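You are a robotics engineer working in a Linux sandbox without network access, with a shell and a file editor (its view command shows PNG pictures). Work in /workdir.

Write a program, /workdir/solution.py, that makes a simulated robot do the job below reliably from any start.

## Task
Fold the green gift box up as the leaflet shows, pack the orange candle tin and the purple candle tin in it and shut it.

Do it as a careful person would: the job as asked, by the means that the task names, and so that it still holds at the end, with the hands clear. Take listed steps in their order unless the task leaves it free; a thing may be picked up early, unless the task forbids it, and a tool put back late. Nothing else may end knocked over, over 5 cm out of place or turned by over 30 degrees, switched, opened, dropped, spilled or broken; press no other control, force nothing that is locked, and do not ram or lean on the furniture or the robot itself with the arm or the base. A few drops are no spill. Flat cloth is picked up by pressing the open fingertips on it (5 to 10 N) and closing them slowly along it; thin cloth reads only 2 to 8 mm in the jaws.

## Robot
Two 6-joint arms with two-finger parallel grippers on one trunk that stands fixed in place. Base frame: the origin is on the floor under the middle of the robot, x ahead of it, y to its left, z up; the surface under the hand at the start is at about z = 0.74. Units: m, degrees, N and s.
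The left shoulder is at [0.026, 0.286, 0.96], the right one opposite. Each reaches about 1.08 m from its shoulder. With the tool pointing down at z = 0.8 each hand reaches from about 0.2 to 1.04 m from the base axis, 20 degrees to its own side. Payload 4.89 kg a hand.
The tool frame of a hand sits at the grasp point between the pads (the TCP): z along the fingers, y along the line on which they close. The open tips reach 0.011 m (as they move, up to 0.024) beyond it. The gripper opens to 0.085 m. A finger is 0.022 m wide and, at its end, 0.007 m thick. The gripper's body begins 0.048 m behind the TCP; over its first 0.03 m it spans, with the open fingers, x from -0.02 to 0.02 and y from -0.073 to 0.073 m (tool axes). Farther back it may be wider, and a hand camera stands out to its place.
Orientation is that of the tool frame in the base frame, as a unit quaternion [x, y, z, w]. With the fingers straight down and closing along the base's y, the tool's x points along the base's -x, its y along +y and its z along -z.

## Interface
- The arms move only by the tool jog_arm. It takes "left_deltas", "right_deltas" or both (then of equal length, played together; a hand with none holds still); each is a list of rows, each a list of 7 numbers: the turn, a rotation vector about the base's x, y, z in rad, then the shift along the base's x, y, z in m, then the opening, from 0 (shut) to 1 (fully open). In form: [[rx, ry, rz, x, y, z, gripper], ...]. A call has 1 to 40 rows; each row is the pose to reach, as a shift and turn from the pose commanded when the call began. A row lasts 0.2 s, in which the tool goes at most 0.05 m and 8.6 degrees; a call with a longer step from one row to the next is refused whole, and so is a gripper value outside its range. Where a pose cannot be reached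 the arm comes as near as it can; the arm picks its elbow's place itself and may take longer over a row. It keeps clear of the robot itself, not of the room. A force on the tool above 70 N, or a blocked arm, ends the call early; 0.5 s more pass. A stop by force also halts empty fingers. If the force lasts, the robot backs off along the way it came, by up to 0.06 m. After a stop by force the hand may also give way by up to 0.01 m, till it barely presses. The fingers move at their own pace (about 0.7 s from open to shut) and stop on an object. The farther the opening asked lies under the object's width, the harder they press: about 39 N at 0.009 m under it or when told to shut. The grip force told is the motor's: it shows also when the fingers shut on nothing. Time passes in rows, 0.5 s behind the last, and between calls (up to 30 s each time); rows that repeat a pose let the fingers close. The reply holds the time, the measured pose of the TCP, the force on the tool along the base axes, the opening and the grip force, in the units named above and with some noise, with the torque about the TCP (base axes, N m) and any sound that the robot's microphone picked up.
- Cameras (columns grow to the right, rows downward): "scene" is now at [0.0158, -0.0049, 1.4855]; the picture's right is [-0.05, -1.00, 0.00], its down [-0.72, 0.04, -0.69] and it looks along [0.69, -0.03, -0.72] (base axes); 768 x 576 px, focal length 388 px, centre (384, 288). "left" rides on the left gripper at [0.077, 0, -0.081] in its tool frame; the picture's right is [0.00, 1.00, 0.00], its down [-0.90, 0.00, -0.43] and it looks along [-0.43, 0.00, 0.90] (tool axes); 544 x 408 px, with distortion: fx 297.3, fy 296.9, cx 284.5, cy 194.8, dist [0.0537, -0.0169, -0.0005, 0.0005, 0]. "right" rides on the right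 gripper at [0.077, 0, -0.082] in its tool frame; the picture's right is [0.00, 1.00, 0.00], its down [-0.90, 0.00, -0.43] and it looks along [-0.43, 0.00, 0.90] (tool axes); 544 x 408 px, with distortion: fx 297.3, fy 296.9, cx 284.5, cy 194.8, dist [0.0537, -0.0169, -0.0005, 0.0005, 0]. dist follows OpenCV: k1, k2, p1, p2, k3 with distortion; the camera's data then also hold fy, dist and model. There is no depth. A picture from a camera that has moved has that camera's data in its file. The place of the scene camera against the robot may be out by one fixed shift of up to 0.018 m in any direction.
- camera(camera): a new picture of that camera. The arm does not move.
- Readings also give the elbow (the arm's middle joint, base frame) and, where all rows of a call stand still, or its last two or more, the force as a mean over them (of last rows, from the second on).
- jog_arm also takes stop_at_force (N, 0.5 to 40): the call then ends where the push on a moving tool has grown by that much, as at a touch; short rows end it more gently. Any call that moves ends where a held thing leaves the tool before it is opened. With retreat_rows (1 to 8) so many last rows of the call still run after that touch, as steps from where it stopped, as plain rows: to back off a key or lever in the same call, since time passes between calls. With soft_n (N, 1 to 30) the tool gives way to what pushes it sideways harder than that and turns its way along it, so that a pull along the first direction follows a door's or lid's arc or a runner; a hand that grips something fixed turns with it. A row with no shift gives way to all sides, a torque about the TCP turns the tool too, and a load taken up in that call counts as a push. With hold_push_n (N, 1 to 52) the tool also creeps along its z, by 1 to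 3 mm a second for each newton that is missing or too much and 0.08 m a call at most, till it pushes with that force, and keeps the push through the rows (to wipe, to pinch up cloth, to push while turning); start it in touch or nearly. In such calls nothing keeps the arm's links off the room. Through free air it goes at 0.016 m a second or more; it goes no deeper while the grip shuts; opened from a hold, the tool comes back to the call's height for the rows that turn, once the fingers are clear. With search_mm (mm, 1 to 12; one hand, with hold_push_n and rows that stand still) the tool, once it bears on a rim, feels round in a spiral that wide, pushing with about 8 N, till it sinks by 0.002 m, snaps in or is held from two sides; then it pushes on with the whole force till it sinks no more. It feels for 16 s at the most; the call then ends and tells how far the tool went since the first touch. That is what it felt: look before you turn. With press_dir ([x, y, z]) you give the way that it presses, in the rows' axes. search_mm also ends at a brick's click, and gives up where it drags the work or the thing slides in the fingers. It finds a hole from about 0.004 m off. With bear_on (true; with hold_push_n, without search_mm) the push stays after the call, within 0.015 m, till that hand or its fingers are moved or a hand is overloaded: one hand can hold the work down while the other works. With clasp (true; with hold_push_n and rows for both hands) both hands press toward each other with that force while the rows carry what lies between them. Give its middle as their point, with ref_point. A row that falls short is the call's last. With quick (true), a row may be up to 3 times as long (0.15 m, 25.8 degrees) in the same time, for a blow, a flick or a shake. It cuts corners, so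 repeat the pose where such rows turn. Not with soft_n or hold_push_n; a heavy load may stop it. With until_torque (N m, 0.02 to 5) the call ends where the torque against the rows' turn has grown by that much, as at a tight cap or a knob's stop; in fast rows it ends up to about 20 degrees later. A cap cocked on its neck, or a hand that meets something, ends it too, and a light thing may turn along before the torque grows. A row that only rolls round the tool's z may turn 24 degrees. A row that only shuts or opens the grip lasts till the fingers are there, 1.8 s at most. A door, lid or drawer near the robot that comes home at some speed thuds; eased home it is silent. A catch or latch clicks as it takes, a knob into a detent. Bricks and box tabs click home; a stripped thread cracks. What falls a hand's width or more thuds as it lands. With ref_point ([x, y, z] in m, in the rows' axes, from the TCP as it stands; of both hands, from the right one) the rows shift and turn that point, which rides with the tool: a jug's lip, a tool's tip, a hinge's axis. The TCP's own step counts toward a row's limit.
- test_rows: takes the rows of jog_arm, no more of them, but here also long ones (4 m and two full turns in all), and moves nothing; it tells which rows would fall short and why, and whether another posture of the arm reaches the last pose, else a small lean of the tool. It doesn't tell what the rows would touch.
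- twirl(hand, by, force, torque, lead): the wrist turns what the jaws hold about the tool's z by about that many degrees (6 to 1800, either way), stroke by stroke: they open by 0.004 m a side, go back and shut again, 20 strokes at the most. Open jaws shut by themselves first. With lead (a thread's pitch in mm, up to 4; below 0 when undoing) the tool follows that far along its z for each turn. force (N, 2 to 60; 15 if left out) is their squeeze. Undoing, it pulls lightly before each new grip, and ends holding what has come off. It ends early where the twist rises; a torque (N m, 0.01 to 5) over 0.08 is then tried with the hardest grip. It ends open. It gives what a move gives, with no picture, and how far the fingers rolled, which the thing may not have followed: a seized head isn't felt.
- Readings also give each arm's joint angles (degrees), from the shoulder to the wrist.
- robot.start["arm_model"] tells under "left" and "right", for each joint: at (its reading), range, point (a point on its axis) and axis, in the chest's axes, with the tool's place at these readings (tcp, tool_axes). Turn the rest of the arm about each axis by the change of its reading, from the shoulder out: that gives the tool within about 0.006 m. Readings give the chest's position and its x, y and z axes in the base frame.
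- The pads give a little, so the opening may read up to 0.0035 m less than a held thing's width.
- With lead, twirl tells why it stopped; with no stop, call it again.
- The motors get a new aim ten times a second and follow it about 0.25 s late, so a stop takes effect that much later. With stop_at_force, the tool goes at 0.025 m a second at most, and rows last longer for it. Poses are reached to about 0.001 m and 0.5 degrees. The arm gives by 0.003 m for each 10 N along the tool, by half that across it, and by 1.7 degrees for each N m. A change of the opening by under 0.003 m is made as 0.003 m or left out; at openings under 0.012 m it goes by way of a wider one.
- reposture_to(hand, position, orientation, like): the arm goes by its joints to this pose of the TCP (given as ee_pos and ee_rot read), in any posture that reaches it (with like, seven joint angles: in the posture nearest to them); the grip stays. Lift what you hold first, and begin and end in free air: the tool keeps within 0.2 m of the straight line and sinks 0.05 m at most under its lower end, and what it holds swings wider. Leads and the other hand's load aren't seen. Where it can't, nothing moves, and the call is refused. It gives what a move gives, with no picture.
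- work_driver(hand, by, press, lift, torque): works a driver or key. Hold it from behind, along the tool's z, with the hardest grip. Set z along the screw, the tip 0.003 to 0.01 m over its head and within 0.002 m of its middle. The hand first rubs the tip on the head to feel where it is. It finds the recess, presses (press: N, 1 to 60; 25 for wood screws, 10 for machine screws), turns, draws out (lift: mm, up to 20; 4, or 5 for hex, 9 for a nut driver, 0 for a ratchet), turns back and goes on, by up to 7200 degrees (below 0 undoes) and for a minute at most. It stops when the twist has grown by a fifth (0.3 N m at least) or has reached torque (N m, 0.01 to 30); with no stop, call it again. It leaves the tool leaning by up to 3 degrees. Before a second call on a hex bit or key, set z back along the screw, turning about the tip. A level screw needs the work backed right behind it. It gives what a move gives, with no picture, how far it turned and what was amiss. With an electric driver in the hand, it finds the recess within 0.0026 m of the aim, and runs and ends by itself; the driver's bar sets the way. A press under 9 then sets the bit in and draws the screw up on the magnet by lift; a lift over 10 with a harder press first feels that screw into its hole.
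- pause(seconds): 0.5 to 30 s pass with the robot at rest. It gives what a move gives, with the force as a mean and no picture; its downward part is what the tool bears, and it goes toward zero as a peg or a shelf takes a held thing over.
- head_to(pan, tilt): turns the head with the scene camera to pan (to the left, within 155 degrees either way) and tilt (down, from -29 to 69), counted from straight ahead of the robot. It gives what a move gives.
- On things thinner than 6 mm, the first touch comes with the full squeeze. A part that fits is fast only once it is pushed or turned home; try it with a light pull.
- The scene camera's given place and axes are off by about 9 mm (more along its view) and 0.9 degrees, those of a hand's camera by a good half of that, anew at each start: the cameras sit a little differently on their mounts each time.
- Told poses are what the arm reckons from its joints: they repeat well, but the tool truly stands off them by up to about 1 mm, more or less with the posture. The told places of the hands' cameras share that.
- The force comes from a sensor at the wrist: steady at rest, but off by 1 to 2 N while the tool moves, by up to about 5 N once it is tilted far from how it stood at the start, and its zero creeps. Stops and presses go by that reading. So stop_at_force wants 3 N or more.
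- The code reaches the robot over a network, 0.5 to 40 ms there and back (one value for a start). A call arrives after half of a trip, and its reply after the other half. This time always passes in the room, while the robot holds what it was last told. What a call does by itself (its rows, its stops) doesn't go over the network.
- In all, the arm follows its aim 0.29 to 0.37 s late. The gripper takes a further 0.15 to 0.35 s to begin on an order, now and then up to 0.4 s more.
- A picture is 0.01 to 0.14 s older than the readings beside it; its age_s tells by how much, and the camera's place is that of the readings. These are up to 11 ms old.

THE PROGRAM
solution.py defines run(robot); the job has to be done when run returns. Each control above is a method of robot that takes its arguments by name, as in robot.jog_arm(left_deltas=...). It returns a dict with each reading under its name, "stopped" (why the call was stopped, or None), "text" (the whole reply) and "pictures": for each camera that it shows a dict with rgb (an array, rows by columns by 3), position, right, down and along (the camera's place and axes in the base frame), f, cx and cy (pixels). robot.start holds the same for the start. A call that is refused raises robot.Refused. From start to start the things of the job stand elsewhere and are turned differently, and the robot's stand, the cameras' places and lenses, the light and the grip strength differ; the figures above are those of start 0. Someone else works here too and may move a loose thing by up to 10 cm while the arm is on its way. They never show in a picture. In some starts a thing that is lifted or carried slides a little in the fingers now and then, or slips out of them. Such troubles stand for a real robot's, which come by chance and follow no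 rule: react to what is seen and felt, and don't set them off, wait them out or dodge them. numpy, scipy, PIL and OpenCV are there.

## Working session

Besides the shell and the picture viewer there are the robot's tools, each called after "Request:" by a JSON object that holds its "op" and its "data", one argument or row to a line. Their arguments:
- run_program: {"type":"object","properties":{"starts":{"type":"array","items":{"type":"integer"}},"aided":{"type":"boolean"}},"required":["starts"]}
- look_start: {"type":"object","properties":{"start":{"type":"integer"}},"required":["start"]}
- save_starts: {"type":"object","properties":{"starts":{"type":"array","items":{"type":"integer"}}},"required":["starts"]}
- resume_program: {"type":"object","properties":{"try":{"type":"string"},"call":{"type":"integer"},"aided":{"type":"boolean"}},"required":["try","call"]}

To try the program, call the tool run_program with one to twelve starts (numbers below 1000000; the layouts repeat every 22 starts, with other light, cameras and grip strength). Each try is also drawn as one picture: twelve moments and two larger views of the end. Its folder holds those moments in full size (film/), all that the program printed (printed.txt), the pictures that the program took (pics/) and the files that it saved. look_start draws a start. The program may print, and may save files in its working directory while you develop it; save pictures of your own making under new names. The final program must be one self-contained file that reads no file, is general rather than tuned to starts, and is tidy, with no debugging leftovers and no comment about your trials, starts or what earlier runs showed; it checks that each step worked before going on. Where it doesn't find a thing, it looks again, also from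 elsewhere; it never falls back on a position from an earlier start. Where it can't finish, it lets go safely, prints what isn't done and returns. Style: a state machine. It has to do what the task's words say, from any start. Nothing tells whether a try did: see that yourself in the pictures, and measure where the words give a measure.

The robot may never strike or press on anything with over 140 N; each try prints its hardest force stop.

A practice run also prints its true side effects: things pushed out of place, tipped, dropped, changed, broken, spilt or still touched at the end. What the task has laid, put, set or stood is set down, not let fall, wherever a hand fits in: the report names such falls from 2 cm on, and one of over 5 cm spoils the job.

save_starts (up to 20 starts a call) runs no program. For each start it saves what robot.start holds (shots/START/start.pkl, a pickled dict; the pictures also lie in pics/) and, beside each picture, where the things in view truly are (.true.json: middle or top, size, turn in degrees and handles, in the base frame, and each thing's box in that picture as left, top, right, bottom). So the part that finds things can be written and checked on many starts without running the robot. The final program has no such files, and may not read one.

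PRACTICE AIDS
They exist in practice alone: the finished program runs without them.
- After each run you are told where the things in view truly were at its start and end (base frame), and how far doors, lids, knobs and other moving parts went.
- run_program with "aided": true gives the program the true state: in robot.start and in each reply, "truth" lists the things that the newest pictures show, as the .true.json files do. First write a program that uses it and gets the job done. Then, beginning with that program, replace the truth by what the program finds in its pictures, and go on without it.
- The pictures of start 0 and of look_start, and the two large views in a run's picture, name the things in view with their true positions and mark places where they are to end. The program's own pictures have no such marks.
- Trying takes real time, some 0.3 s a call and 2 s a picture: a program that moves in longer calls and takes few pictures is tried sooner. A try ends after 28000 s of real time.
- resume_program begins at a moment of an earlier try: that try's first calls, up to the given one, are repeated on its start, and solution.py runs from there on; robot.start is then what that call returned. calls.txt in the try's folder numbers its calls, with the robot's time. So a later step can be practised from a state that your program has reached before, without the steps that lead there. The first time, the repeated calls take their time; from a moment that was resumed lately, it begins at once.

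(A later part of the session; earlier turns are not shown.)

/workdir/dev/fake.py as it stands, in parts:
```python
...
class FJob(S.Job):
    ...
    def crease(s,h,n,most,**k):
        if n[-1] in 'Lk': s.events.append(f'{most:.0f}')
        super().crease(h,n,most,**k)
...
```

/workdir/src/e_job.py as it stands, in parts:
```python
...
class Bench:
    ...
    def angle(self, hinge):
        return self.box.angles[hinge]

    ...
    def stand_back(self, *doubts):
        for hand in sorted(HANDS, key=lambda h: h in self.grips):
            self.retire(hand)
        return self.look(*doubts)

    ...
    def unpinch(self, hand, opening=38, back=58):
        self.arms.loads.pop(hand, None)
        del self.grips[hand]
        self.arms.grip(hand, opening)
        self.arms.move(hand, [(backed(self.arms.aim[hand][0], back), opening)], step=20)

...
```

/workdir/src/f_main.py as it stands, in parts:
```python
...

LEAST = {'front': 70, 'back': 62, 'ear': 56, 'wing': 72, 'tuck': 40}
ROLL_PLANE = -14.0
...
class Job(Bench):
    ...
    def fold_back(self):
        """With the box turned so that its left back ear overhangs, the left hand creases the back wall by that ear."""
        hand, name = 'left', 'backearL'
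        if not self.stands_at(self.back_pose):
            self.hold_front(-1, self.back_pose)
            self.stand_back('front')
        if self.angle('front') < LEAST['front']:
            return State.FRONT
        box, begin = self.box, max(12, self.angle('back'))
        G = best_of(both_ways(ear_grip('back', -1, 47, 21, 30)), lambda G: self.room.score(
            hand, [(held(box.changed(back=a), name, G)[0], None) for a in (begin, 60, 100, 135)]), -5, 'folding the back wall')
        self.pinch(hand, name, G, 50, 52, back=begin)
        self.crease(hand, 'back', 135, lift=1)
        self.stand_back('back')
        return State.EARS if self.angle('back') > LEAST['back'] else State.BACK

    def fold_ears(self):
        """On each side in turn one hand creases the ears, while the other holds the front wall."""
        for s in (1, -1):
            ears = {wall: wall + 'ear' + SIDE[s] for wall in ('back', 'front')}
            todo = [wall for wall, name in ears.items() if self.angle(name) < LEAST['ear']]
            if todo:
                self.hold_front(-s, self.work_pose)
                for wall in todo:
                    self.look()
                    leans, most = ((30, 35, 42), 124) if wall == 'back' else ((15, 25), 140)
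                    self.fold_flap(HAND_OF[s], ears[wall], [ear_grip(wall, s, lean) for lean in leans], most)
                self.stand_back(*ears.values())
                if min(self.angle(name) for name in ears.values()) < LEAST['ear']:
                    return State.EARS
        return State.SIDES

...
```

```bash
cd /workdir; cat mk.sh; cat dev/dbg.py dev/truthjob.py dev/r_truth.py dev/r_res.py dev/mkresume.py dev/fake.py dev/common.py; ls runs | tail -20
```

```text
#!/bin/sh
cd /workdir; cat src/a_geom.py src/b_robot.py src/c_see.py src/d_plan.py src/e_job.py src/f_main.py dev/dbg.py dev/truthjob.py "$@" > solution.py; python3 -c "import ast;ast.parse(open('/workdir/solution.py').read())"

# ---- development helpers
import pickle
np.set_printoptions(precision=1, suppress=True, linewidth=200)
TN={'front wall':'front','back wall':'back','lid':'lid','tuck flap':'tuck'}
for _s,_n in(('R','right'),('L','left')):
    for _a,_b in(('front ear','frontear'),('back ear','backear'),('lid wing','wing'),('outer wall','outer'),('wall top','top'),('inner wall','inner')): TN[_n+' '+_a]=_b+_s
def true_box(truth,old=None):
    ang=dict(old.angles) if old else {}; P=[];Q=[]; pose=old.pose if old else None; seen=[]
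    for t in truth or []:
        n=t['name'][15:]
        if t['name']=='green gift box':
            pose=shift((*(1000*np.array(t['centre'][:2])),740+HALF))@turn(Z,t['yaw']); P+=[(0,0)]*2;Q+=[t['centre'][:2]]*2; tilt=(t['tilt'],t['centre'][2])
        if n in TN and t['name'].startswith('green'):
            ang[TN[n]]=t['now']; seen.append((TN[n],t))
    b=Box(pose,ang); F=Box(np.eye(4),ang).frames
    for n,t in seen:
        if n in('front','back','outerL','outerR'): P.append(PANELS[n].hinge[:2]); Q.append(t['pivot'][:2])
    if len(P)>=5:
        P=np.array(P,float);Q=1000*np.array(Q);p=P-P.mean(0);q=Q-Q.mean(0)
        y=azimuth(((p*q).sum(),(p[:,0]*q[:,1]-p[:,1]*q[:,0]).sum())); y0=azimuth(pose[:3,0]); y=y0+np.clip(wrap(y-y0),-.5,.5)
        R=turn(Z,y); b.pose=shift((*(Q.mean(0)-R[:2,:2]@P.mean(0)),740+HALF))@R
    b.seen=[n for n,_ in seen]
    return b
ONLY=()
def tstr(truth):
    s=' '.join('%s%.0f'%(TN[t['name'][15:]].replace('backear','be').replace('frontear','fe').replace('inner','in').replace('outer','out'),t['now']) for t in sorted(truth or [],key=lambda t:t['name']) if t['name'][15:] in TN and t['name'].startswith('green') and abs(t['now'])>0.9 and (not ONLY or TN[t['name'][15:]] in ONLY))
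    return s+' '+' '.join('@%d,%d,%d y%d t%d'%(*np.round(1000*np.array(t['centre'])),t['yaw'],t['tilt']) for t in truth or [] if t['name']=='green gift box')
def rep(A,tag,hands='',B=None):
    s=tag
    for h in HANDS:
        if h[0] in hands:
            T=A.pose(h); f=A.force(h); p=T[:3,3]+T[:3,2]*reach(A.width(h))
            if B is not None: p=apply(inv(B),p); f=f@B[:3,:3]
            s+=' %s%s F%s w%.0f'%(h[0],np.round(p).astype(int),np.round(f).astype(int),A.width(h))
    print(s,'|',tstr(A.reply.get('truth')),(A.reply.get('stopped') or '')[:22])
def tip(p,z,x,w=0):
    z=unit(z); return frame(np.array(p,float)-z*reach(w),z,x)
def why(room,hand,T,width,box=None,skip=(),other=None,tips=False):
    q,_,spare=arm_posture(hand,T); balls=body_balls(hand,T,width)
    if not tips: balls=balls[balls[:,3]>6.6]
    s='post %.0f q=%s table %.0f'%(posture_margin(q,spare),np.round(q).astype(int),(balls[:,2]-TABLE-balls[:,3]).min())
    if box is not None:
        d={n:box.clearance(balls,[m for m in PANELS if m!=n]) for n in PANELS if n not in skip}
        s+=' '+' '.join('%s %.0f'%(n,v) for n,v in d.items() if v<12)
    if other is not None: s+=' other %.0f'%gap(balls,other)
    return s
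class Spy:
    def __init__(s,r): s.r=r; s.start=r.start; s.Refused=r.Refused; s.verbose=False; s.n=0
    def __getattr__(s,n):
        f=getattr(s.r,n)
        def g(**k):
            s.n+=1; r=f(**k); h=[l for l in r.get('text','').split('\n') if l.startswith('heard')]
            if h: print('   >>',s.n,r['time_s'],*h,tstr(r.get('truth')))
            if r.get('stopped') and 'as much as was asked' not in r['stopped']: print('   !!',s.n,r['time_s'],r['stopped'][:110])
            if s.verbose: print('     .',s.n,n,*[h[0]+str(np.round(1000*np.array(r[h+'_ee_pos'])).astype(int))+str(np.round(r[h+'_wrist_force']).astype(int)) for h in HANDS if h+'_deltas' in k],tstr(r.get('truth')))
            return r
        return g
class DEyes(Eyes):
    truth=[]
    def view(s,camera):
        v=super().view(camera); v.call=s.arms.robot.n; v.truth=s.arms.reply.get('truth') or []; return v
def pack_views(views): return [(v.camera,v.call,v.blockers.astype(np.float32)) for v in views]
def merged(views):
    out={}
    for v in views:
        for t in v.truth: out[(t['name'],str(np.round(t['centre'],2)) if t['name']=='candle tin' else 0)]=t
    return list(out.values())
class TJob(Job):
    drive=True
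    def __init__(s,robot):
        super().__init__(Spy(robot)); s.eyes=DEyes(s.arms); s.log=[]; s.tbox=None
        if robot.start.get('truth'): s.tbox=true_box(robot.start['truth'])
    def save(s,*rec):
        s.log.append(rec); pickle.dump(s.log,open('log.pkl','wb'))
    def note_survey(s,views,found):
        e=''
        if s.tbox: s.tbox=true_box(merged(views),s.tbox); e=(s.box.pose[:2,3]-s.tbox.pose[:2,3],'%.1f'%wrap(yaw_of(s.box.pose)-yaw_of(s.tbox.pose)))
        print('survey found %.2f'%found,e,s.eyes.mounts); s.save('survey',pack_views(views),s.box.pose,dict(s.eyes.mounts),merged(views))
    def look(s,*doubts):
        views=[s.eyes.view(c) for c in CAMERAS]; tr=merged(views); guess=s.box
        if tr: s.tbox=true_box(tr,guess)
        s.save('look',pack_views(views),(guess.pose,guess.angles),doubts,tr,list(s.grips))
        if s.drive: s.room.box=s.tbox; print(s.arms.robot.n,'look |',tstr(tr))
        else:
            s.room.box=b=locate(guess,views,doubts)
            if tr: print(s.arms.robot.n,'look err',b.pose[:2,3]-s.tbox.pose[:2,3],'%.1f'%wrap(yaw_of(b.pose)-yaw_of(s.tbox.pose)),*['%s%+.0f'%(h,b.angles[h]-s.tbox.angles[h]) for h in s.tbox.seen if abs(b.angles[h]-s.tbox.angles[h])>2.5],'|',tstr(tr))
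            else: print(s.arms.robot.n,'look',b.pose[:2,3],'%.1f'%yaw_of(b.pose),*['%s%.0f'%(h,a) for h,a in b.angles.items() if abs(a)>2.5])
        for c in s.tins: s.spot_tin(c,views)
        return views
    def spot_tin(s,c,views):
        r=super().spot_tin(c,views); tt=[1000*np.array(t['centre'][:2]) for t in merged(views) if t['name']=='candle tin']
        if len(views)==1: print('   tin',c,views[0].camera,r,s.tins.get(c),min((s.tins[c]-t for t in tt),key=np.linalg.norm) if r and tt else '')
        return r
    def note(s,tag,*hands):
        if tag.isupper(): print('==',tag,'after call',s.arms.robot.n,'t',s.arms.reply['time_s']); s.save('state',tag,s.arms.robot.n,{k:v for k,v in s.__dict__.items() if k in('tins','locked','packed','grips')} and pickle.dumps((s.tins,s.locked,s.packed,s.grips,s.box and (s.box.pose,s.box.angles),s.room.edge,s.eyes.mounts,s.table and s.table.distances,s.arms.aim,s.arms.loads)))
        else: rep(s.arms,'%d %s'%(s.arms.robot.n,tag),''.join(h[0] for h in hands),s.box.pose)
    def restore(s,blob):
        s.tins,s.locked,s.packed,s.grips,b,s.room.edge,m,d,s.arms.aim,s.arms.loads=pickle.loads(blob); s.room.box=Box(*b); s.eyes.mounts.update(m)
        s.table=TableMap.__new__(TableMap); s.table.distances=d; s.avoid_tins()
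def resumed(robot,drive=True):
    J=TJob(robot); J.restore(BLOB); J.arms.robot.n=CALL0; J.drive=drive; J.tbox=J.box; return J
def run(robot):
    J=TJob(robot)
    try: J.run()
    except Trouble as e:
        import traceback; print('TROUBLE',e,[x.name for x in traceback.extract_tb(e.__traceback__)][1:]); rep(J.arms,'end','lr',J.box.pose)
def run(robot):
    J=resumed(robot)
    try: J.run(STATE0)
    except Trouble: print(J.arms.reply['text']); raise
"""mkresume.py RUN STATE [k]: writes dev/blob.py with the job's memory at the k-th entry to that state"""
import sys,pickle,zlib,base64,glob
d=glob.glob(f'/workdir/runs/{sys.argv[1]}_*')[0]; k=int(sys.argv[3]) if len(sys.argv)>3 else 0
r=[r for r in pickle.load(open(d+'/log.pkl','rb')) if r[0]=='state' and r[1]==sys.argv[2]][k]
open('/workdir/dev/blob.py','w').write(f"import zlib,base64\nBLOB=zlib.decompress(base64.b64decode({base64.b64encode(zlib.compress(r[3]))!r}))\nCALL0={r[2]}\nSTATE0=State.{r[1]}\n")
print(d,r[1],'call',r[2])
"""kinematic stand-in for the robot: catches coding and planning errors offline"""
import sys,pickle,json,time,numpy as np,importlib.util,io,contextlib
from scipy.spatial.transform import Rotation
spec=importlib.util.spec_from_file_location('sol','/workdir/solution.py'); S=importlib.util.module_from_spec(spec); spec.loader.exec_module(S)
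class Fake:
    Refused=KeyError; tag=""
    def __init__(s,i):
        s.start=pickle.load(open(f'/workdir/shots/{i}/start.pkl','rb')); s.start['truth']=json.load(open(f'/workdir/shots/{i}/pics/000_scene.true.json'))['things']; s.r=dict(s.start); s.r['truth']=[]; s.r['text']='heard: click'; s.n=0; s.rows=0; s.worst=(99,0)
    def jog_arm(s,**k):
        s.n+=1; s.r=dict(s.r)
        for h in('left','right'):
            if h+'_deltas' in k:
                D=np.array(k[h+'_deltas']); s.rows+=len(D); D0=np.vstack([np.zeros(7),D])
                assert len(D)<=40 and np.linalg.norm(np.diff(D0[:,3:6],axis=0),axis=1).max()<=0.05,'step'
                Q=Rotation.from_rotvec(D0[:,:3]); assert np.degrees((Q[1:]*Q[:-1].inv()).magnitude()).max()<=8.6,'turn'
                p0,R0=np.array(s.r[h+'_ee_pos']),Rotation.from_quat(s.r[h+'_ee_rot'])
                for d in D[::-3]:
                    T=S.shift(1000*(p0+d[3:6])); T[:3,:3]=(Rotation.from_rotvec(d[:3])*R0).as_matrix(); m=S.posture_margin(*S.arm_posture(h,T)[::2])
                    if m<s.worst[0]: import traceback; s.worst=(round(m),h,'/'.join(x.name for x in traceback.extract_stack()[2:-3]),np.round(S.arm_posture(h,T)[0]).astype(int).tolist(),round(S.arm_posture(h,T)[2]))
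                d=D[-1]; s.r[h+'_ee_pos']=list(p0+d[3:6]); s.r[h+'_ee_rot']=list((Rotation.from_rotvec(d[:3])*R0).as_quat()); w=d[6]*0.085; s.r[h+'_grip_width']=0.054 if abs(w-0.049)<1e-5 else max(0.003,w)
        return s.r
    def pause(s,seconds): return s.r
    def head_to(s,**k): return s.r
class FJob(S.Job):
    looks=0
    def note(s,tag,*h):
        s.arms.robot.tag=tag
        if tag in('tin','slid'): s.events.append(tag+(h[0][0] if tag=='tin' else '%.0f'%S.yaw_of(s.box.pose)))
    def look(s,*d):
        s.looks+=1
        if 'back' in d and not s.locked: s.room.box=s.box.changed(back=BACK)
    def crease(s,h,n,most,**k):
        if n[-1] in 'Lk': s.events.append(f'{most:.0f}')
        super().crease(h,n,most,**k)
    def spot_tin(s,c,v): return True
    def survey(s):
        S.Eyes.view=lambda *a:None; s.events=[]
        tr=s.arms.robot.start['truth']; s.room.box=S.true_box(tr)
        v=S.View('scene',s.arms.robot.start['pictures']['scene'],np.zeros((0,4)),s.eyes.mounts)
        S.fit_box(S.Box(s.box.pose),[v],dict.fromkeys(S.HINGES,.1),S.vec(.1,.1,.1,.05,.05,.3),{'scene':S.vec(15,15,15,1,1,1)},(24,16,10,6,4,3))
        s.room.edge=S.find_edge(v); s.events.append('edge %.0f %.1f'%(s.room.edge[0,3],S.yaw_of(s.room.edge)))
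        tins=sorted([1000*np.array(t['centre'][:2]) for t in tr if t['name']=='candle tin'],key=lambda p:-p[1])
        for c,p in zip(S.TIN_HUES,tins): s.set_tin(c,p)
        s.table=S.TableMap(v,s.room.edge,s.box,tins)
        if CLEAN:
            free=np.ones_like(s.table.distances,np.uint8); free[s.table.XS>s.room.edge[0,3]+460]=0; free[:,(s.table.YS<-470)|(s.table.YS>max(400,tins[0][1]+60))]=0
            s.table.distances=5*S.cv2.distanceTransform(free,S.cv2.DIST_L2,5)
        for h in S.HANDS: s.retire(h)
        return S.State.PLACE
    def set_tin(s,c,p):
        if c in s.tins: s.events.append('%s->%s'%(s.tins[c].astype(int),p.astype(int)))
        super().set_tin(c,p)
CLEAN=True; import os; BACK=float(os.environ.get('BACK',76))
if __name__=='__main__':
    for i in sys.argv[1:]:
        t=time.time(); f=Fake(int(i)); J=FJob(f)
        try: J.run(); print(i,'ok',f.n,f.rows,J.looks,round(time.time()-t,1),f.worst,*J.events)
        except S.Trouble as e:
            import traceback; print(i,'TROUBLE',e,[x.name for x in traceback.extract_tb(e.__traceback__)][2:],*J.events)
def wall_grip(u, depth=42):
    return tip_pose((u,-54-depth,0),Y,X)
def ear_grip(s,gam=45):
    a=vec(s*sin(gam),cos(gam),0)
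    return tip_pose((s*106,84,0),-a,cross(a,Z))
def see(A,R):
    A.picture('scene'); R.box=true_box(A.reply['truth'],R.box); return R.box

def quiet(A):
    A.robot.head_to(pan=150,tilt=0); A.picture('scene')
def hold_grip(s,u=42,lean=25,depth=38):
    """grip on the front wall, on the side away from s"""
    a=vec(-s*sin(lean),-cos(lean),0)
    return tip_pose((-s*u,-54-depth,0),-a,-s*X)
def ear_grip2(wall,s,gam,t=27,h=32):
    d=-1 if wall=='front' else 1
    a=vec(s*sin(gam),d*cos(gam),0)
    return tip_pose((s*(85+t),d*(54+h),0),-a,s*X)
041_start10
042_start10
043_start10
044_start10
045_start10
046_start10
047_start10
048_start10
049_start2
050_start10
051_start10
052_start10
053_start10
054_start10
055_start10
056_start0
056_start2
056_start5
057_start0
058_start0
```

View /workdir/start0/pics/000_scene.png

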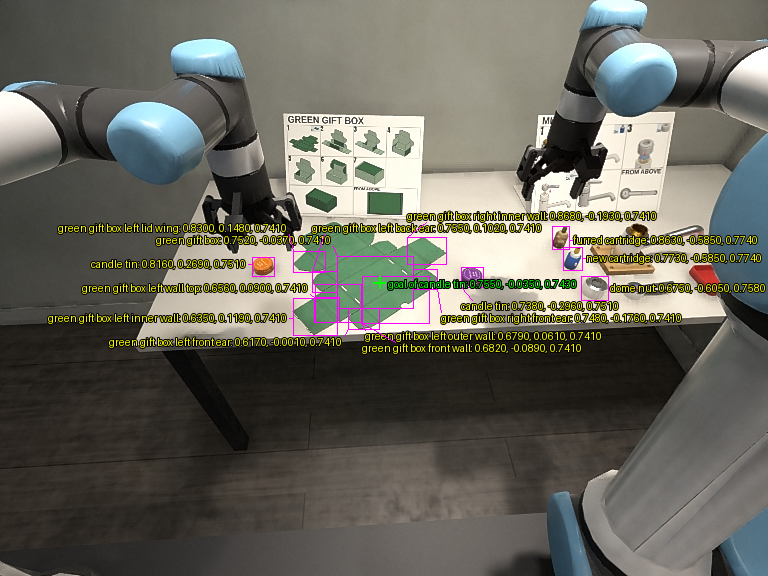

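```bash
cd /workdir; python3 - <<'E'
import re
p='src/f_main.py'; s=open(p).read()
s=s.replace("""        self.crease(hand, 'back', 135, lift=1)
        self.stand_back('back')""","""        self.crease(hand, 'back', 135, lift=1)
        self.unpinch(hand, back=45)
        self.stand_back('back')""")
s=s.replace("LEAST = {'front': 70, 'back': 62, 'ear': 56, 'wing': 72, 'tuck': 40}","LEAST = {'front': 78, 'back': 62, 'frontear': 72, 'backear': 56, 'wing': 72, 'tuck': 40}")
s=s.replace("todo = [wall for wall, name in ears.items() if self.angle(name) < LEAST['ear']]","todo = [wall for wall, name in ears.items() if self.angle(name) < LEAST[wall + 'ear']]")
s=s.replace("if min(self.angle(name) for name in ears.values()) < LEAST['ear']:","if any(self.angle(name) < LEAST[wall + 'ear'] for wall, name in ears.items()):")
open(p,'w').write(s)
E
./mk.sh dev/r_truth.py; python3 dev/fake.py 0 5 2
```

```text
0 ok 224 1681 34 4.8 (-1, 'left', 'fold_back/unpinch/move', [53, 45, 95, 154, 136, -103], -1) edge 576 0.2 tinr [ 738 -296]->[ 767 -329] slid-100 135 118 140 tinl tinr 142 98
5 ok 223 1667 34 3.5 (12, 'right', 'fold_sides/raise_side/move', [-3, 46, 101, 141, 30, -7], 291) edge 626 -0.1 tinr [ 984 -430]->[ 949 -405] slid-100 135 118 140 tinl tinr 142 104
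2 ok 240 1920 38 7.6 (-1, 'left', 'fold_back/unpinch/move', [53, 45, 95, 155, 135, -103], -1) edge 577 -0.1 tinr [ 706 -179]->[ 781 -315] slid-1 slid-51 slid-100 135 118 140 tinl tinr 142 98
```

Request:
{"op": "run_program", "data": {
  "starts": [0,5,2],
  "aided": true
}}

```text
start 0: the program ran to its end; ended at 565 s after 304 calls; force stops 0; side effects: none; picture: runs/059_start0/film.png
truly, at the start (base frame, m): green gift box middle [0.752, -0.037, 0.741], turned -53.0 degrees; candle tin middle [0.816, 0.269, 0.751], turned -140.0 degrees; green gift box inside top [0.755, -0.035, 0.743], turned -53.0 degrees; candle tin middle [0.738, -0.296, 0.751], turned -2.0 degrees; green gift box left inner wall middle [0.635, 0.119, 0.741], turned to 0.0 degrees (shut 90.0, open 0.0); green gift box left wall top middle [0.656, 0.09, 0.741], turned to 0.0 degrees (shut 90.0, open 0.0); green gift box left outer wall middle [0.679, 0.061, 0.741], turned to -0.0 degrees (shut 90.0, open 0.0); green gift box left front ear middle [0.617, -0.001, 0.741], turned to -0.0 degrees (shut 90.0, open 0.0); green gift box left back ear middle [0.755, 0.102, 0.741], turned to 0.0 degrees (shut 90.0, open 0.0); dome nut middle [0.675, -0.605, 0.758], turned -90.0 degrees; new cartridge middle [0.773, -0.585, 0.774], turned -90.0 degrees; green gift box right front ear middle [0.748, -0.176, 0.741], turned to -0.0 degrees (shut 90.0, open 0.0); green gift box front wall middle [0.682, -0.089, 0.741], turned to 0.0 degrees (shut 90.0, open 0.0); green gift box left lid wing middle [0.83, 0.148, 0.741], turned to 0.0 degrees (shut 90.0, open 0.0); furred cartridge middle [0.863, -0.585, 0.774], turned -90.0 degrees; green gift box right inner wall middle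 [0.868, -0.193, 0.741], turned to 0.0 degrees (shut 90.0, open 0.0)
truly, at the end (base frame, m): green gift box middle [0.646, 0.001, 0.741], turned -88.0 degrees; candle tin middle [0.816, 0.269, 0.751], turned -140.0 degrees; green gift box inside top [0.65, 0.002, 0.743], turned -88.0 degrees; candle tin middle [0.765, -0.331, 0.751], turned -2.0 degrees; green gift box left lid wing middle [0.694, 0.105, 0.861], turned to -0.1 degrees (shut 90.0, open 0.0); green gift box right lid wing middle [0.702, -0.098, 0.861], turned to -0.0 degrees (shut 90.0, open 0.0); green gift box left inner wall middle [0.64, 0.152, 0.786], turned to 1.2 degrees (shut 90.0, open 0.0); green gift box tuck flap middle [0.695, 0.003, 0.943], turned to 0.0 degrees (shut 90.0, open 0.0); green gift box right wall top middle [0.649, -0.084, 0.809], turned to 89.7 degrees (shut 90.0, open 0.0); green gift box left wall top middle [0.64, 0.156, 0.75], turned to 91.0 degrees (shut 90.0, open 0.0); green gift box left front ear middle [0.612, 0.089, 0.773], turned to 80.4 degrees (shut 90.0, open 0.0); green gift box right outer wall middle [0.649, -0.087, 0.775], turned to 89.6 degrees (shut 90.0, open 0.0); green gift box left back ear middle [0.674, 0.096, 0.773], turned to 69.5 degrees (shut 90.0, open 0.0); green gift box left outer wall middle [0.641, 0.123, 0.744], turned to 4.1 degrees (shut 90.0, open 0.0); green gift box right inner wall middle [0.649, -0.08, 0.776], turned to 89.6 degrees (shut 90.0, open 0.0); green gift box lid middle [0.698, 0.004, 0.861], turned to 1.5 degrees (shut 90.0, open 0.0)
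truly, parts that move: green gift box left inner wall turns from 90 (shut) to 0 (open) degrees: 0 at the start, 0 to 10.3 on the way, 1.2 at the end; green gift box left wall top turns from 90 (shut) to 0 (open) degrees: 0 at the start, -0.2 to 152.5 on the way, 91 at the end; green gift box left outer wall turns from 90 (shut) to 0 (open) degrees: -0 at the start, -1.4 to 11.6 on the way, 4.1 at the end; green gift box left front ear turns from 90 (shut) to 0 (open) degrees: -0 at the start, -22.7 to 139.9 on the way, 80.4 at the end; green gift box left back ear turns from 90 (shut) to 0 (open) degrees: 0 at the start, 0 to 117.7 on the way, 69.5 at the end; green gift box right front ear turns from 90 (shut) to 0 (open) degrees: -0 at the start, -22.7 to 140.3 on the way, 89.5 at the end; green gift box front wall turns from 90 (shut) to 0 (open) degrees: 0 at the start, 0 to 146.3 on the way, 90.7 at the end; green gift box left lid wing turns from 90 (shut) to 0 (open) degrees: 0 at the start, -0.3 to 0.7 on the way, -0.1 at the end
42 y-87 t0 
   >> 233 449.8 heard: click, click back88 front88 beL69 lid4 beR90 feR90 inR90 outR90 topR91 @649,3,742 y-88 t0
233 pressed r[ 83 -13  69] F[ 1 -1  1] w0 | back88 front88 beL69 lid4 beR90 feR90 inR90 outR90 topR91 @649,3,742 y-88 t0 stopped in row 12 (rig
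242 look | beL69 feL83 beR90 feR90 inR90 outR90 topR90 @650,3,741 y-88 t0
247 look | back89 front88 beL69 feL83 lid1 beR90 inR90 outR90 topR90 @650,3,741 y-88 t0
249 pinch r[ 52  57 138] F[ 1 -3  2] w3 | back89 front88 beL69 feL83 lid1 beR90 inR90 outR90 topR90 @650,3,742 y-88 t0 
253 look | back89 front88 beL69 feL83 lid3 beR90 inR90 outR90 topR90 @647,3,742 y-88 t0
258 up l[-94 -14  44] F[-4  0  1] w0 | front88 beL90 feL90 inL9 outL9 topL137 lid4 beR90 topR90 @645,2,742 y-87 t0 
259 150 l[-75 -14  31] F[0 1 2] w31 | back89 front88 beL92 feL92 inL7 outL2 topL149 lid3 topR90 @647,2,742 y-88 t0 
261 squeezed l[-85 -14  29] F[0 0 4] w6 | back90 front88 beL91 feL91 inL7 outL-1 topL152 lid2 topR90 @648,2,742 y-88 t0 
262 sunk l[-84 -14  28] F[ 2 -1 10] w6 | back90 front88 beL93 feL92 inL9 topL150 lid2 topR90 @648,2,742 y-88 t0 
266 pressed l[-85 -12  59] F[ 0  4 10] w0 | back90 front90 beL70 feL84 inL1 outL4 topL90 lid2 topR90 @647,2,741 y-88 t0 
274 look | beL70 feL82 inL1 outL4 topL90 lid1 beR90 inR90 outR90 topR90 @648,2,741 y-88 t0
== SIDES after call 274 t 514.9
278 look | back90 front90 beL70 feL82 outL4 lid1 beR90 inR90 outR90 topR90 @648,2,741 y-88 t0
280 pinch r[ 52  53 138] F[ 2 -3  2] w3 | back90 front90 beL70 feL82 lid1 beR90 inR90 outR90 topR90 @647,2,742 y-88 t0 
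284 look | back90 front90 beL70 feL82 lid2 beR90 inR90 outR90 topR90 @645,2,742 y-88 t0
288 up l[-93 -14  44] F[-5  1  1] w0 | front90 beL87 feL87 inL5 outL6 topL141 lid2 beR90 topR90 @646,1,742 y-87 t0 
289 150 l[-74 -14  31] F[2 1 3] w32 | back90 front90 beL89 feL92 inL6 topL150 lid2 topR90 @646,2,742 y-88 t0 
291 squeezed l[-85 -14  30] F[3 0 6] w3 | back90 front90 beL91 feL91 inL7 outL-1 topL152 lid2 topR90 @646,2,742 y-88 t0 
292 sunk l[-84 -14  29] F[ 3 -2 14] w4 | back90 front91 beL92 feL92 inL8 topL150 lid2 topR90 @646,2,742 y-88 t0 
296 pressed l[-84 -12  59] F[ 0  3 12] w0 | back90 front91 beL70 feL83 inL1 outL4 topL91 lid2 topR90 @646,2,741 y-88 t0 
304 look | beL70 feL80 inL1 outL4 topL91 lid2 beR90 inR90 outR90 topR90 @646,1,741 y-88 t0
TROUBLE too many tries ['run']
end l[-328  -75  344] F[-2  0  0] w85 r[324 -97 345] F[ 1 -2  1] w85 | beL70 feL80 inL1 outL4 topL91 lid2 inR90 outR90 topR90 @646,1,741 y-88 t0

start 5: the program ran to its end; ended at 156 s after 73 calls; force stops 0; side effects: none; picture: runs/059_start5/film.png
truly, at the start (base frame, m): green gift box middle [0.754, -0.139, 0.741], turned -66.0 degrees; candle tin middle [0.773, 0.304, 0.751], turned -176.0 degrees; green gift box inside top [0.758, -0.137, 0.743], turned -66.0 degrees; candle tin middle [0.984, -0.43, 0.751], turned 29.0 degrees; green gift box left inner wall middle [0.675, 0.04, 0.741], turned to 0.0 degrees (shut 90.0, open 0.0); green gift box left wall top middle [0.69, 0.007, 0.741], turned to 0.0 degrees (shut 90.0, open 0.0); green gift box left front ear middle [0.631, -0.074, 0.741], turned to -0.0 degrees (shut 90.0, open 0.0); green gift box left outer wall middle [0.705, -0.027, 0.741], turned to -0.0 degrees (shut 90.0, open 0.0); green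 gift box left back ear middle [0.789, -0.004, 0.741], turned to 0.0 degrees (shut 90.0, open 0.0)
truly, at the end (base frame, m): green gift box middle [0.724, -0.087, 0.741], turned 27.0 degrees; candle tin middle [0.773, 0.304, 0.751], turned -176.0 degrees; green gift box inside top [0.723, -0.083, 0.743], turned 27.0 degrees; candle tin middle [0.984, -0.43, 0.751], turned 29.0 degrees; green gift box left front ear middle [0.656, -0.19, 0.773], turned to -8.4 degrees (shut 90.0, open 0.0); green gift box left lid wing middle [0.596, -0.061, 0.857], turned to 0.1 degrees (shut 90.0, open 0.0); green gift box tuck flap middle [0.678, 0.004, 0.937], turned to 0.0 degrees (shut 90.0, open 0.0); green gift box left inner wall middle [0.551, -0.177, 0.742], turned to -0.0 degrees (shut 90.0, open 0.0); green gift box left wall top middle [0.583, -0.16, 0.742], turned to -0.1 degrees (shut 90.0, open 0.0); green gift box left outer wall middle [0.616, -0.143, 0.742], turned to 0.3 degrees (shut 90.0, open 0.0); green gift box left back ear middle [0.6, -0.083, 0.773], turned to 0.6 degrees (shut 90.0, open 0.0); green gift box lid middle [0.687, -0.014, 0.858], turned to -0.5 degrees (shut 90.0, open 0.0); green gift box front wall middle [0.75, -0.137, 0.775], turned to 85.4 degrees (shut 90.0, open 0.0); green gift box right lid wing middle [0.777, 0.033, 0.857], turned to 0.2 degrees (shut 90.0, open 0.0)
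truly, parts that move: green gift box left inner wall turns from 90 (shut) to 0 (open) degrees: 0 at the start, 0 to 0.1 on the way, -0 at the end; green gift box left wall top turns from 90 (shut) to 0 (open) degrees: 0 at the start, -0.1 to 0 on the way, -0.1 at the end; green gift box left front ear turns from 90 (shut) to 0 (open) degrees: -0 at the start, -20.2 to -0 on the way, -8.4 at the end; green gift box left outer wall turns from 90 (shut) to 0 (open) degrees: -0 at the start, -0 to 0.6 on the way, 0.3 at the end; green gift box left back ear turns from 90 (shut) to 0 (open) degrees: 0 at the start, -0.8 to 0.7 on the way, 0.6 at the end; green gift box front wall turns from 90 (shut) to 0 (open) degrees: 0 at the start, 0 to 145.4 on the way, 85.4 at the end; green gift box back wall turns from 90 (shut) to 0 (open) degrees: -0 at the start, -0 to 134.3 on the way, 76.6 at the end; green gift box left lid wing turns from 90 (shut) to 0 (open) degrees: 0 at the start, 0 to 0.1 on the way, 0.1 at the end
== SURVEY after call 0 t 0.0
survey found 0.99 (array([0.7, 1. ]), '-0.3') {'scene': array([-5.3, -7.9, -3.9, -0.3,  0.3,  0.4]), 'left': array([ 1. , -5.2,  2.1, -0.4,  0.4, -0.1]), 'right': array([-1.4, -0.5, 17. ,  0.1, -0.1, -0.1])}
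   tin orange scene True [775.1 305.5] [2.1 1.5]
   tin purple scene True [ 984.7 -427.6] [0.7 2.4]
== PLACE after call 24 t 47.2
29 look |  @754,-139,741 y-66 t0
31 touch l[-190   12    1] F[-2 -1  5] w0 r[190  12   2] F[-1 -1  6] w0 |  @754,-139,742 y-66 t0 
32 slid l[-189   13    1] F[ 2 -2  9] w0 r[191  14   2] F[2 4 9] w0 |  @688,-60,742 y-98 t0 
38 look |  @688,-60,742 y-98 t0
== FRONT after call 38 t 72.8
42 look |  @688,-60,742 y-98 t0
44 pinch l[-29 -94  10] F[-3  1  0] w3 | front11 @690,-60,742 y-98 t1 
45 carried l[-30 -68  42] F[-1  1  1] w3 | front70 @696,-20,742 y-55 t1 
47 crease l[-30 -17  26] F[ 2 -1  4] w3 | back1 front145 feL-20 feR-20 @695,-21,742 y-54 t1 
== BACK after call 48 t 103.7
49 carried l[-30 -56  44] F[0 1 0] w3 | front88 feL-8 feR-8 @723,-87,742 y27 t0 
57 look | front86 feL-8 @723,-87,742 y28 t0
61 look | front86 feL-8 @723,-87,742 y28 t0
63 pinch l[-106   83    7] F[3 2 0] w3 | back10 front86 feL-8 @724,-87,742 y28 t1 
65 crease l[-106   33   23] F[2 1 0] w3 | back134 front85 feL-8 @724,-85,743 y28 t1 
73 look | front85 feL-8 @724,-87,741 y27 t0
== EARS after call 73 t 155.7
TROUBLE no clear way for the left hand ['run', 'fold_ears', 'hold_front', 'pinch', 'approach', 'travel', 'route']
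end l[ 41 440 350] F[0 0 0] w85 r[-250 -147  340] F[1 0 0] w85 | front85 feL-8 @724,-87,741 y27 t0

start 2: the program ran to its end; ended at 597 s after 325 calls; force stops 0; side effects: none; picture: runs/059_start2/film.png
truly, at the start (base frame, m): green gift box middle [0.822, 0.108, 0.741], turned 41.0 degrees; candle tin middle [0.776, 0.449, 0.751], turned 50.0 degrees; green gift box inside top [0.819, 0.111, 0.743], turned 41.0 degrees; candle tin middle [0.706, -0.179, 0.751], turned 64.0 degrees; green gift box left inner wall middle [0.675, -0.02, 0.741], turned to 0.0 degrees (shut 90.0, open 0.0); green gift box left wall top middle [0.702, 0.004, 0.741], turned to 0.0 degrees (shut 90.0, open 0.0); green gift box left outer wall middle [0.73, 0.028, 0.741], turned to -0.0 degrees (shut 90.0, open 0.0); green gift box left front ear middle [0.796, -0.028, 0.741], turned to -0.0 degrees (shut 90.0, open 0.0); green gift box left back ear middle [0.683, 0.102, 0.741], turned to 0.0 degrees (shut 90.0, open 0.0)
truly, at the end (base frame, m): green gift box middle [0.648, 0.0, 0.741], turned -91.0 degrees; candle tin middle [0.776, 0.449, 0.751], turned 50.0 degrees; green gift box inside top [0.652, 0.0, 0.743], turned -91.0 degrees; candle tin middle [0.785, -0.317, 0.751], turned 63.0 degrees; green gift box right lid wing middle [0.698, -0.102, 0.861], turned to 0.1 degrees (shut 90.0, open 0.0); green gift box left lid wing middle [0.701, 0.101, 0.861], turned to 0.1 degrees (shut 90.0, open 0.0); green gift box left inner wall middle [0.65, 0.152, 0.786], turned to 1.2 degrees (shut 90.0, open 0.0); green gift box right wall top middle [0.647, -0.085, 0.808], turned to 91.1 degrees (shut 90.0, open 0.0); green gift box tuck flap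 middle [0.697, 0.0, 0.943], turned to 0.0 degrees (shut 90.0, open 0.0); green gift box left wall top middle [0.65, 0.155, 0.749], turned to 90.9 degrees (shut 90.0, open 0.0); green gift box left front ear middle [0.619, 0.089, 0.773], turned to 83.3 degrees (shut 90.0, open 0.0); green gift box right outer wall middle [0.647, -0.088, 0.775], turned to 89.6 degrees (shut 90.0, open 0.0); green gift box right inner wall middle [0.647, -0.081, 0.775], turned to 88.3 degrees (shut 90.0, open 0.0); green gift box left back ear middle [0.681, 0.093, 0.773], turned to 69.1 degrees (shut 90.0, open 0.0); green gift box left outer wall middle [0.65, 0.122, 0.744], turned to 3.8 degrees (shut 90.0, open 0.0); dome nut middle [0.675, -0.555, 0.758], turned -90.0 degrees
truly, parts that move: green gift box left inner wall turns from 90 (shut) to 0 (open) degrees: 0 at the start, 0 to 10.8 on the way, 1.2 at the end; green gift box left wall top turns from 90 (shut) to 0 (open) degrees: 0 at the start, -0.1 to 152.2 on the way, 90.9 at the end; green gift box left outer wall turns from 90 (shut) to 0 (open) degrees: -0 at the start, -1.3 to 11.1 on the way, 3.8 at the end; green gift box left front ear turns from 90 (shut) to 0 (open) degrees: -0 at the start, -22.2 to 140.8 on the way, 83.3 at the end; green gift box left back ear turns from 90 (shut) to 0 (open) degrees: 0 at the start, -0.2 to 117.2 on the way, 69.1 at the end; green gift box tuck flap turns from 90 (shut) to 0 (open) degrees: -0 at the start, -0 to -0 on the way, 0 at the end; green gift box lid turns from 90 (shut) to 0 (open) degrees: -0 at the start, -0.5 to 6.3 on the way, 1.5 at the end; green gift box back wall turns from 90 (shut) to 0 (open) degrees: -0 at the start, -0 to 135 on the way, 90.3 at the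 end
outR90 topR77 @652,2,742 y-90 t0 
   >> 256 485.2 heard: click, click back90 front88 beL69 feL84 lid2 feR90 inR88 wingR-1 outR90 topR91 @653,2,742 y-91 t0
256 pressed r[ 84 -14  69] F[-1  0  1] w0 | back90 front88 beL69 feL84 lid2 feR90 inR88 wingR-1 outR90 topR91 @653,2,742 y-91 t0 stopped in row 12 (rig
264 look | beL69 feL84 feR90 inR88 wingR-1 outR90 topR91 @653,1,741 y-91 t0
268 look | back90 front88 beL69 feL84 lid1 inR88 wingR-1 outR90 topR91 @653,1,741 y-91 t0
270 pinch r[ 53  53 137] F[ 0 -1  2] w3 | back90 front88 beL69 feL84 lid1 inR88 outR90 topR91 @653,2,742 y-91 t0 
274 look | back90 front88 beL69 feL84 lid2 inR88 outR90 topR91 @650,2,742 y-91 t0
279 up l[-94 -14  45] F[-3  0  1] w0 | front88 beL89 feL89 inL9 outL9 topL136 lid4 inR88 topR91 @648,1,742 y-90 t0 
280 150 l[-74 -14  32] F[-1  0  2] w31 | back89 front88 beL89 feL89 inL7 topL148 lid3 topR91 @650,2,742 y-91 t0 
282 squeezed l[-85 -14  29] F[-2 -1  4] w5 | back90 front88 beL91 feL91 inL7 outL-1 topL151 lid2 topR91 @650,1,742 y-90 t0 
283 sunk l[-84 -14  29] F[ 1 -2 11] w5 | back90 front88 beL93 feL92 inL8 topL150 lid2 topR91 @650,1,742 y-90 t0 
287 pressed l[-84 -12  60] F[-2  3  9] w0 | back90 front90 beL69 feL84 inL1 outL4 topL90 lid2 topR91 @650,1,741 y-91 t0 
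295 look | beL69 feL83 inL1 outL4 topL90 inR88 outR90 topR91 @650,1,741 y-91 t0
== SIDES after call 295 t 547.5
299 look | back90 front90 beL69 feL83 outL4 lid1 inR88 outR90 topR91 @650,1,741 y-91 t0
301 pinch r[ 52  52 137] F[ 0 -1  2] w3 | back90 front90 beL69 feL83 outL4 lid1 inR88 outR90 topR91 @650,1,742 y-91 t0 
305 look | back90 front90 beL69 feL83 outL4 lid2 inR88 outR90 topR91 @647,1,742 y-91 t0
309 up l[-94 -14  45] F[-3  0  0] w0 | front90 beL86 feL86 inL5 outL6 topL140 lid2 inR88 topR91 @648,0,742 y-90 t0 
310 150 l[-75 -14  31] F[-1  0  1] w31 | back90 front90 beL89 feL89 inL6 topL150 lid2 topR91 @648,1,742 y-91 t0 
312 squeezed l[-85 -14  29] F[-1  0  2] w6 | back90 front90 beL91 feL90 inL6 outL-1 topL152 lid2 topR91 @648,1,742 y-91 t0 
313 sunk l[-85 -14  29] F[-1 -2 11] w6 | back90 front90 beL92 feL91 inL8 topL150 lid2 topR91 @648,1,742 y-91 t0 
317 pressed l[-84 -12  61] F[-2  2 13] w0 | back90 front91 beL69 feL84 inL1 outL4 topL91 lid2 topR91 @648,1,741 y-91 t0 
325 look | beL69 feL83 inL1 outL4 topL91 inR88 outR90 topR91 @648,0,741 y-91 t0
TROUBLE too many tries ['run']
end l[-324  -93  345] F[-1  0 -1] w85 r[328 -83 344] F[0 0 1] w85 | beL69 feL83 inL1 outL4 topL91 inR88 outR90 topR91 @648,0,741 y-91 t0
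```

```bash
cd /workdir; cat runs/059_start0/printed.txt | cut -c1-210 | head -75
```

```text
== SURVEY after call 0 t 0.0
survey found 0.99 (array([-0.1,  0.8]), '0.0') {'scene': array([10.8,  1. , -0.9, -0.5,  0.6,  0.7]), 'left': array([-2.2,  2.2,  7.3, -0.6, -0.1,  0.1]), 'right': array([-1.3, -1.3,  5.7, -0.4,  0.3,  0.3])}
   tin orange scene True [816.  268.6] [-0.  -0.4]
   tin purple scene True [ 736.7 -295.3] [-1.3  0.7]
== PLACE after call 24 t 46.2
   tin purple right True [ 737.  -295.7] [-1.   0.3]
29 tin r[ 200 -167    9] F[0 0 0] w55 |  @752,-37,741 y-53 t0 
32 set r[ 244 -165    9] F[0 1 0] w55 |  @752,-37,741 y-53 t0 stopped in row 5 (righ
40 look |  @752,-37,741 y-53 t0
42 touch l[-191   12    2] F[-2  0  9] w0 r[190  12   2] F[ 0 -1  6] w0 |  @752,-37,742 y-53 t0 
44 slid l[-191   12    2] F[-1 -4 12] w0 r[190  15   1] F[ 1  5 12] w0 |  @649,-56,742 y-94 t0 
50 look |  @648,-56,742 y-94 t0
55 look |  @648,-56,742 y-94 t0
57 touch l[-190   12    2] F[-1 -2  9] w0 r[190  12   2] F[ 1 -1  6] w0 |  @648,-56,742 y-94 t0 
58 slid l[-189   12    2] F[ 1 -3 12] w0 r[190  14   2] F[ 0  5 10] w0 |  @636,-51,742 y-99 t0 
64 look |  @635,-51,742 y-99 t0
== FRONT after call 64 t 111.3
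68 look |  @635,-51,742 y-99 t0
70 pinch l[-30 -95   9] F[-2  0  3] w3 | front11 @637,-52,742 y-99 t0 
71 carried l[-30 -66  42] F[1 1 4] w3 | front70 @646,-20,742 y-55 t0 
73 crease l[-30 -17  25] F[0 2 5] w3 | front146 feL-23 feR-23 @644,-21,741 y-54 t0 
== BACK after call 74 t 141.2
75 carried l[-30 -54  45] F[1 1 6] w3 | front87 feL-10 feR-10 @672,-83,742 y28 t0 
83 look | front87 feL-10 @672,-84,742 y28 t0
87 look | front87 feL-10 @672,-84,742 y28 t0
89 pinch l[-106   83    6] F[0 3 3] w3 | back10 front87 feL-10 @673,-84,742 y28 t0 
91 crease l[-107   33   22] F[ 1 -1  5] w3 | back135 front86 feL-10 @672,-83,742 y28 t1 
99 look | back77 front86 beL1 feL-10 @672,-84,742 y27 t0
== EARS after call 99 t 193.9
103 look | back77 front86 beL1 feL-10 feR-10 @672,-84,742 y27 t0
105 pinch l[-40 -56  36] F[ 0 -1  2] w3 | back76 front86 beL1 feL-10 feR-10 @672,-84,742 y28 t0 
106 carried l[-40 -56  37] F[0 1 0] w3 | back74 front87 beL1 feL-10 feR-10 @664,-1,742 y-90 t1 
110 look | back74 front88 beL1 feL-10 feR-10 @665,-1,741 y-90 t0
113 pinch r[112  63  31] F[ 1 -2  1] w3 | back74 front88 beL1 feL-10 feR-10 @664,-1,742 y-90 t0 
115 crease r[72 39 38] F[ 1  2 -1] w3 | back74 front88 beL1 feL-10 beR118 feR-10 @664,0,742 y-90 t0 
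121 look | back73 front88 beL1 feL-10 beR70 feR-10 @664,0,742 y-90 t0
124 pinch r[112 -61  32] F[ 1 -1  1] w3 | back72 front88 beL1 feL-10 beR70 feR-10 @664,-1,742 y-91 t0 
126 crease r[ 65 -38  32] F[ 1  1 -1] w3 | back71 front88 beL1 feL-10 beR69 feR140 @664,-1,742 y-90 t0 
136 look | beL1 feL-10 beR69 feR83 @664,0,741 y-90 t0
140 look | back71 front87 feL-10 beR69 feR83 @664,0,741 y-90 t0
142 pinch r[ 40 -56  35] F[ 1 -1  1] w3 | back71 front87 beL1 feL-10 beR69 feR83 @663,0,742 y-90 t0 
146 look | back71 front87 beL1 feL-10 beR69 feR83 @663,0,742 y-90 t0
149 pinch l[-112   64   30] F[-2  0 -1] w3 | back71 front88 beL1 feL-10 beR69 feR83 @663,0,742 y-90 t0 
151 crease l[-72  41  38] F[0 0 1] w3 | back70 front87 beL118 feL-10 beR69 feR83 @663,0,742 y-90 t0 
157 look | back70 front87 beL69 feL-10 beR69 feR83 @663,0,742 y-90 t0
160 pinch l[-112  -60   31] F[-1  0  0] w3 | back70 front88 beL69 feL-10 beR69 feR83 @663,0,742 y-90 t0 
162 crease l[-64 -38  32] F[ 1  2 -1] w3 | back70 front87 beL69 feL140 beR69 feR83 @663,0,742 y-90 t0 
172 look | beL69 feL83 beR69 feR83 @663,0,741 y-90 t0
== SIDES after call 172 t 352.4
176 look | back70 front87 beL69 feL83 beR69 @663,0,741 y-90 t0
178 pinch l[-52 102 129] F[-3 -1 -1] w3 | back70 front87 beL69 feL83 beR69 @663,-1,742 y-90 t0 
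182 look | back90 front87 beL69 feL83 lid2 beR69 @661,-1,742 y-90 t0
187 up r[ 94 -14  44] F[ 3 -2  3] w0 | back86 front85 beL69 lid6 beR89 feR89 inR1 outR87 topR4 @654,0,742 y-90 t0 
   !! 188 381.8 stopped in row 34 (right hand): the held thing left the tool; the commanded pose is now the measured one
190 150 r[ 75 -14  30] F[-2  0  1] w31 | back87 front86 beL69 lid5 beR90 feR90 inR50 outR90 topR98 @656,0,742 y-90 t0 
192 squeezed r[ 83 -13  29] F[-6  0  4] w19 | back87 front86 beL69 lid5 beR89 feR89 inR80 outR89 topR86 @656,-3,742 y-89 t0 
193 sunk r[ 83 -13  28] F[-5  0 10] w19 | back87 front86 beL69 lid5 beR89 feR89 inR81 outR89 topR85 @656,-3,741 y-89 t0 
197 pressed r[ 85 -14  70] F[ 0 -1  2] w0 | back88 front86 beL69 lid4 beR84 feR83 inR59 outR48 topR60 @657,0,742 y-90 t0 stopped in row 12 (rig
205 look | beL69 feL83 feR83 inR47 outR47 topR57 @656,2,741 y-88 t0
== SIDES after call 205 t 407.1
209 look | back77 front86 beL69 feL83 lid1 inR47 @656,2,741 y-88 t0
213 look | back77 front86 beL69 feL83 lid1 beR75 @656,2,741 y-88 t0
215 pinch l[-52  83 135] F[-2  1 -1] w3 | back77 front86 beL69 feL83 lid1 beR75 inR47 @655,2,742 y-88 t0 
219 look | back87 front86 beL69 feL83 lid4 beR83 inR47 @649,1,742 y-88 t0
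223 up r[ 94 -14  43] F[ 3 -3  2] w0 | back88 front85 beL69 lid4 beR89 feR89 inR47 outR87 topR56 @649,2,742 y-88 t0 
   !! 224 433.2 stopped in row 34 (right hand): the held thing left the tool; the commanded pose is now the measured one
226 150 r[ 75 -14  31] F[ 0 -1 -1] w31 | back87 front85 beL69 lid5 beR89 feR89 inR68 outR88 topR83 @648,3,742 y-88 t0 
228 squeezed r[ 85 -14  29] F[-1  0  4] w9 | back87 front85 beL69 lid5 beR90 feR90 inR109 outR90 topR71 @648,2,742 y-87 t0 
229 sunk r[ 85 -14  29] F[ 1 -4 13] w9 | back87 front85 beL69 lid5 beR90 feR90 inR109 outR90 topR71 @648,2,742 y-87 t0 
   >> 233 449.8 heard: click, click back88 front88 beL69 lid4 beR90 feR90 inR90 outR90 topR91 @649,3,742 y-88 t0
233 pressed r[ 83 -13  69] F[ 1 -1  1] w0 | back88 front88 beL69 lid4 beR90 feR90 inR90 outR90 topR91 @649,3,742 y-88 t0 stopped in row 12 (rig
242 look | beL69 feL83 beR90 feR90 inR90 outR90 topR90 @650,3,741 y-88 t0
247 look | back89 front88 beL69 feL83 lid1 beR90 inR90 outR90 topR90 @650,3,741 y-88 t0
249 pinch r[ 52  57 138] F[ 1 -3  2] w3 | back89 front88 beL69 feL83 lid1 beR90 inR90 outR90 topR90 @650,3,742 y-88 t0 
253 look | back89 front88 beL69 feL83 lid3 beR90 inR90 outR90 topR90 @647,3,742 y-88 t0
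```

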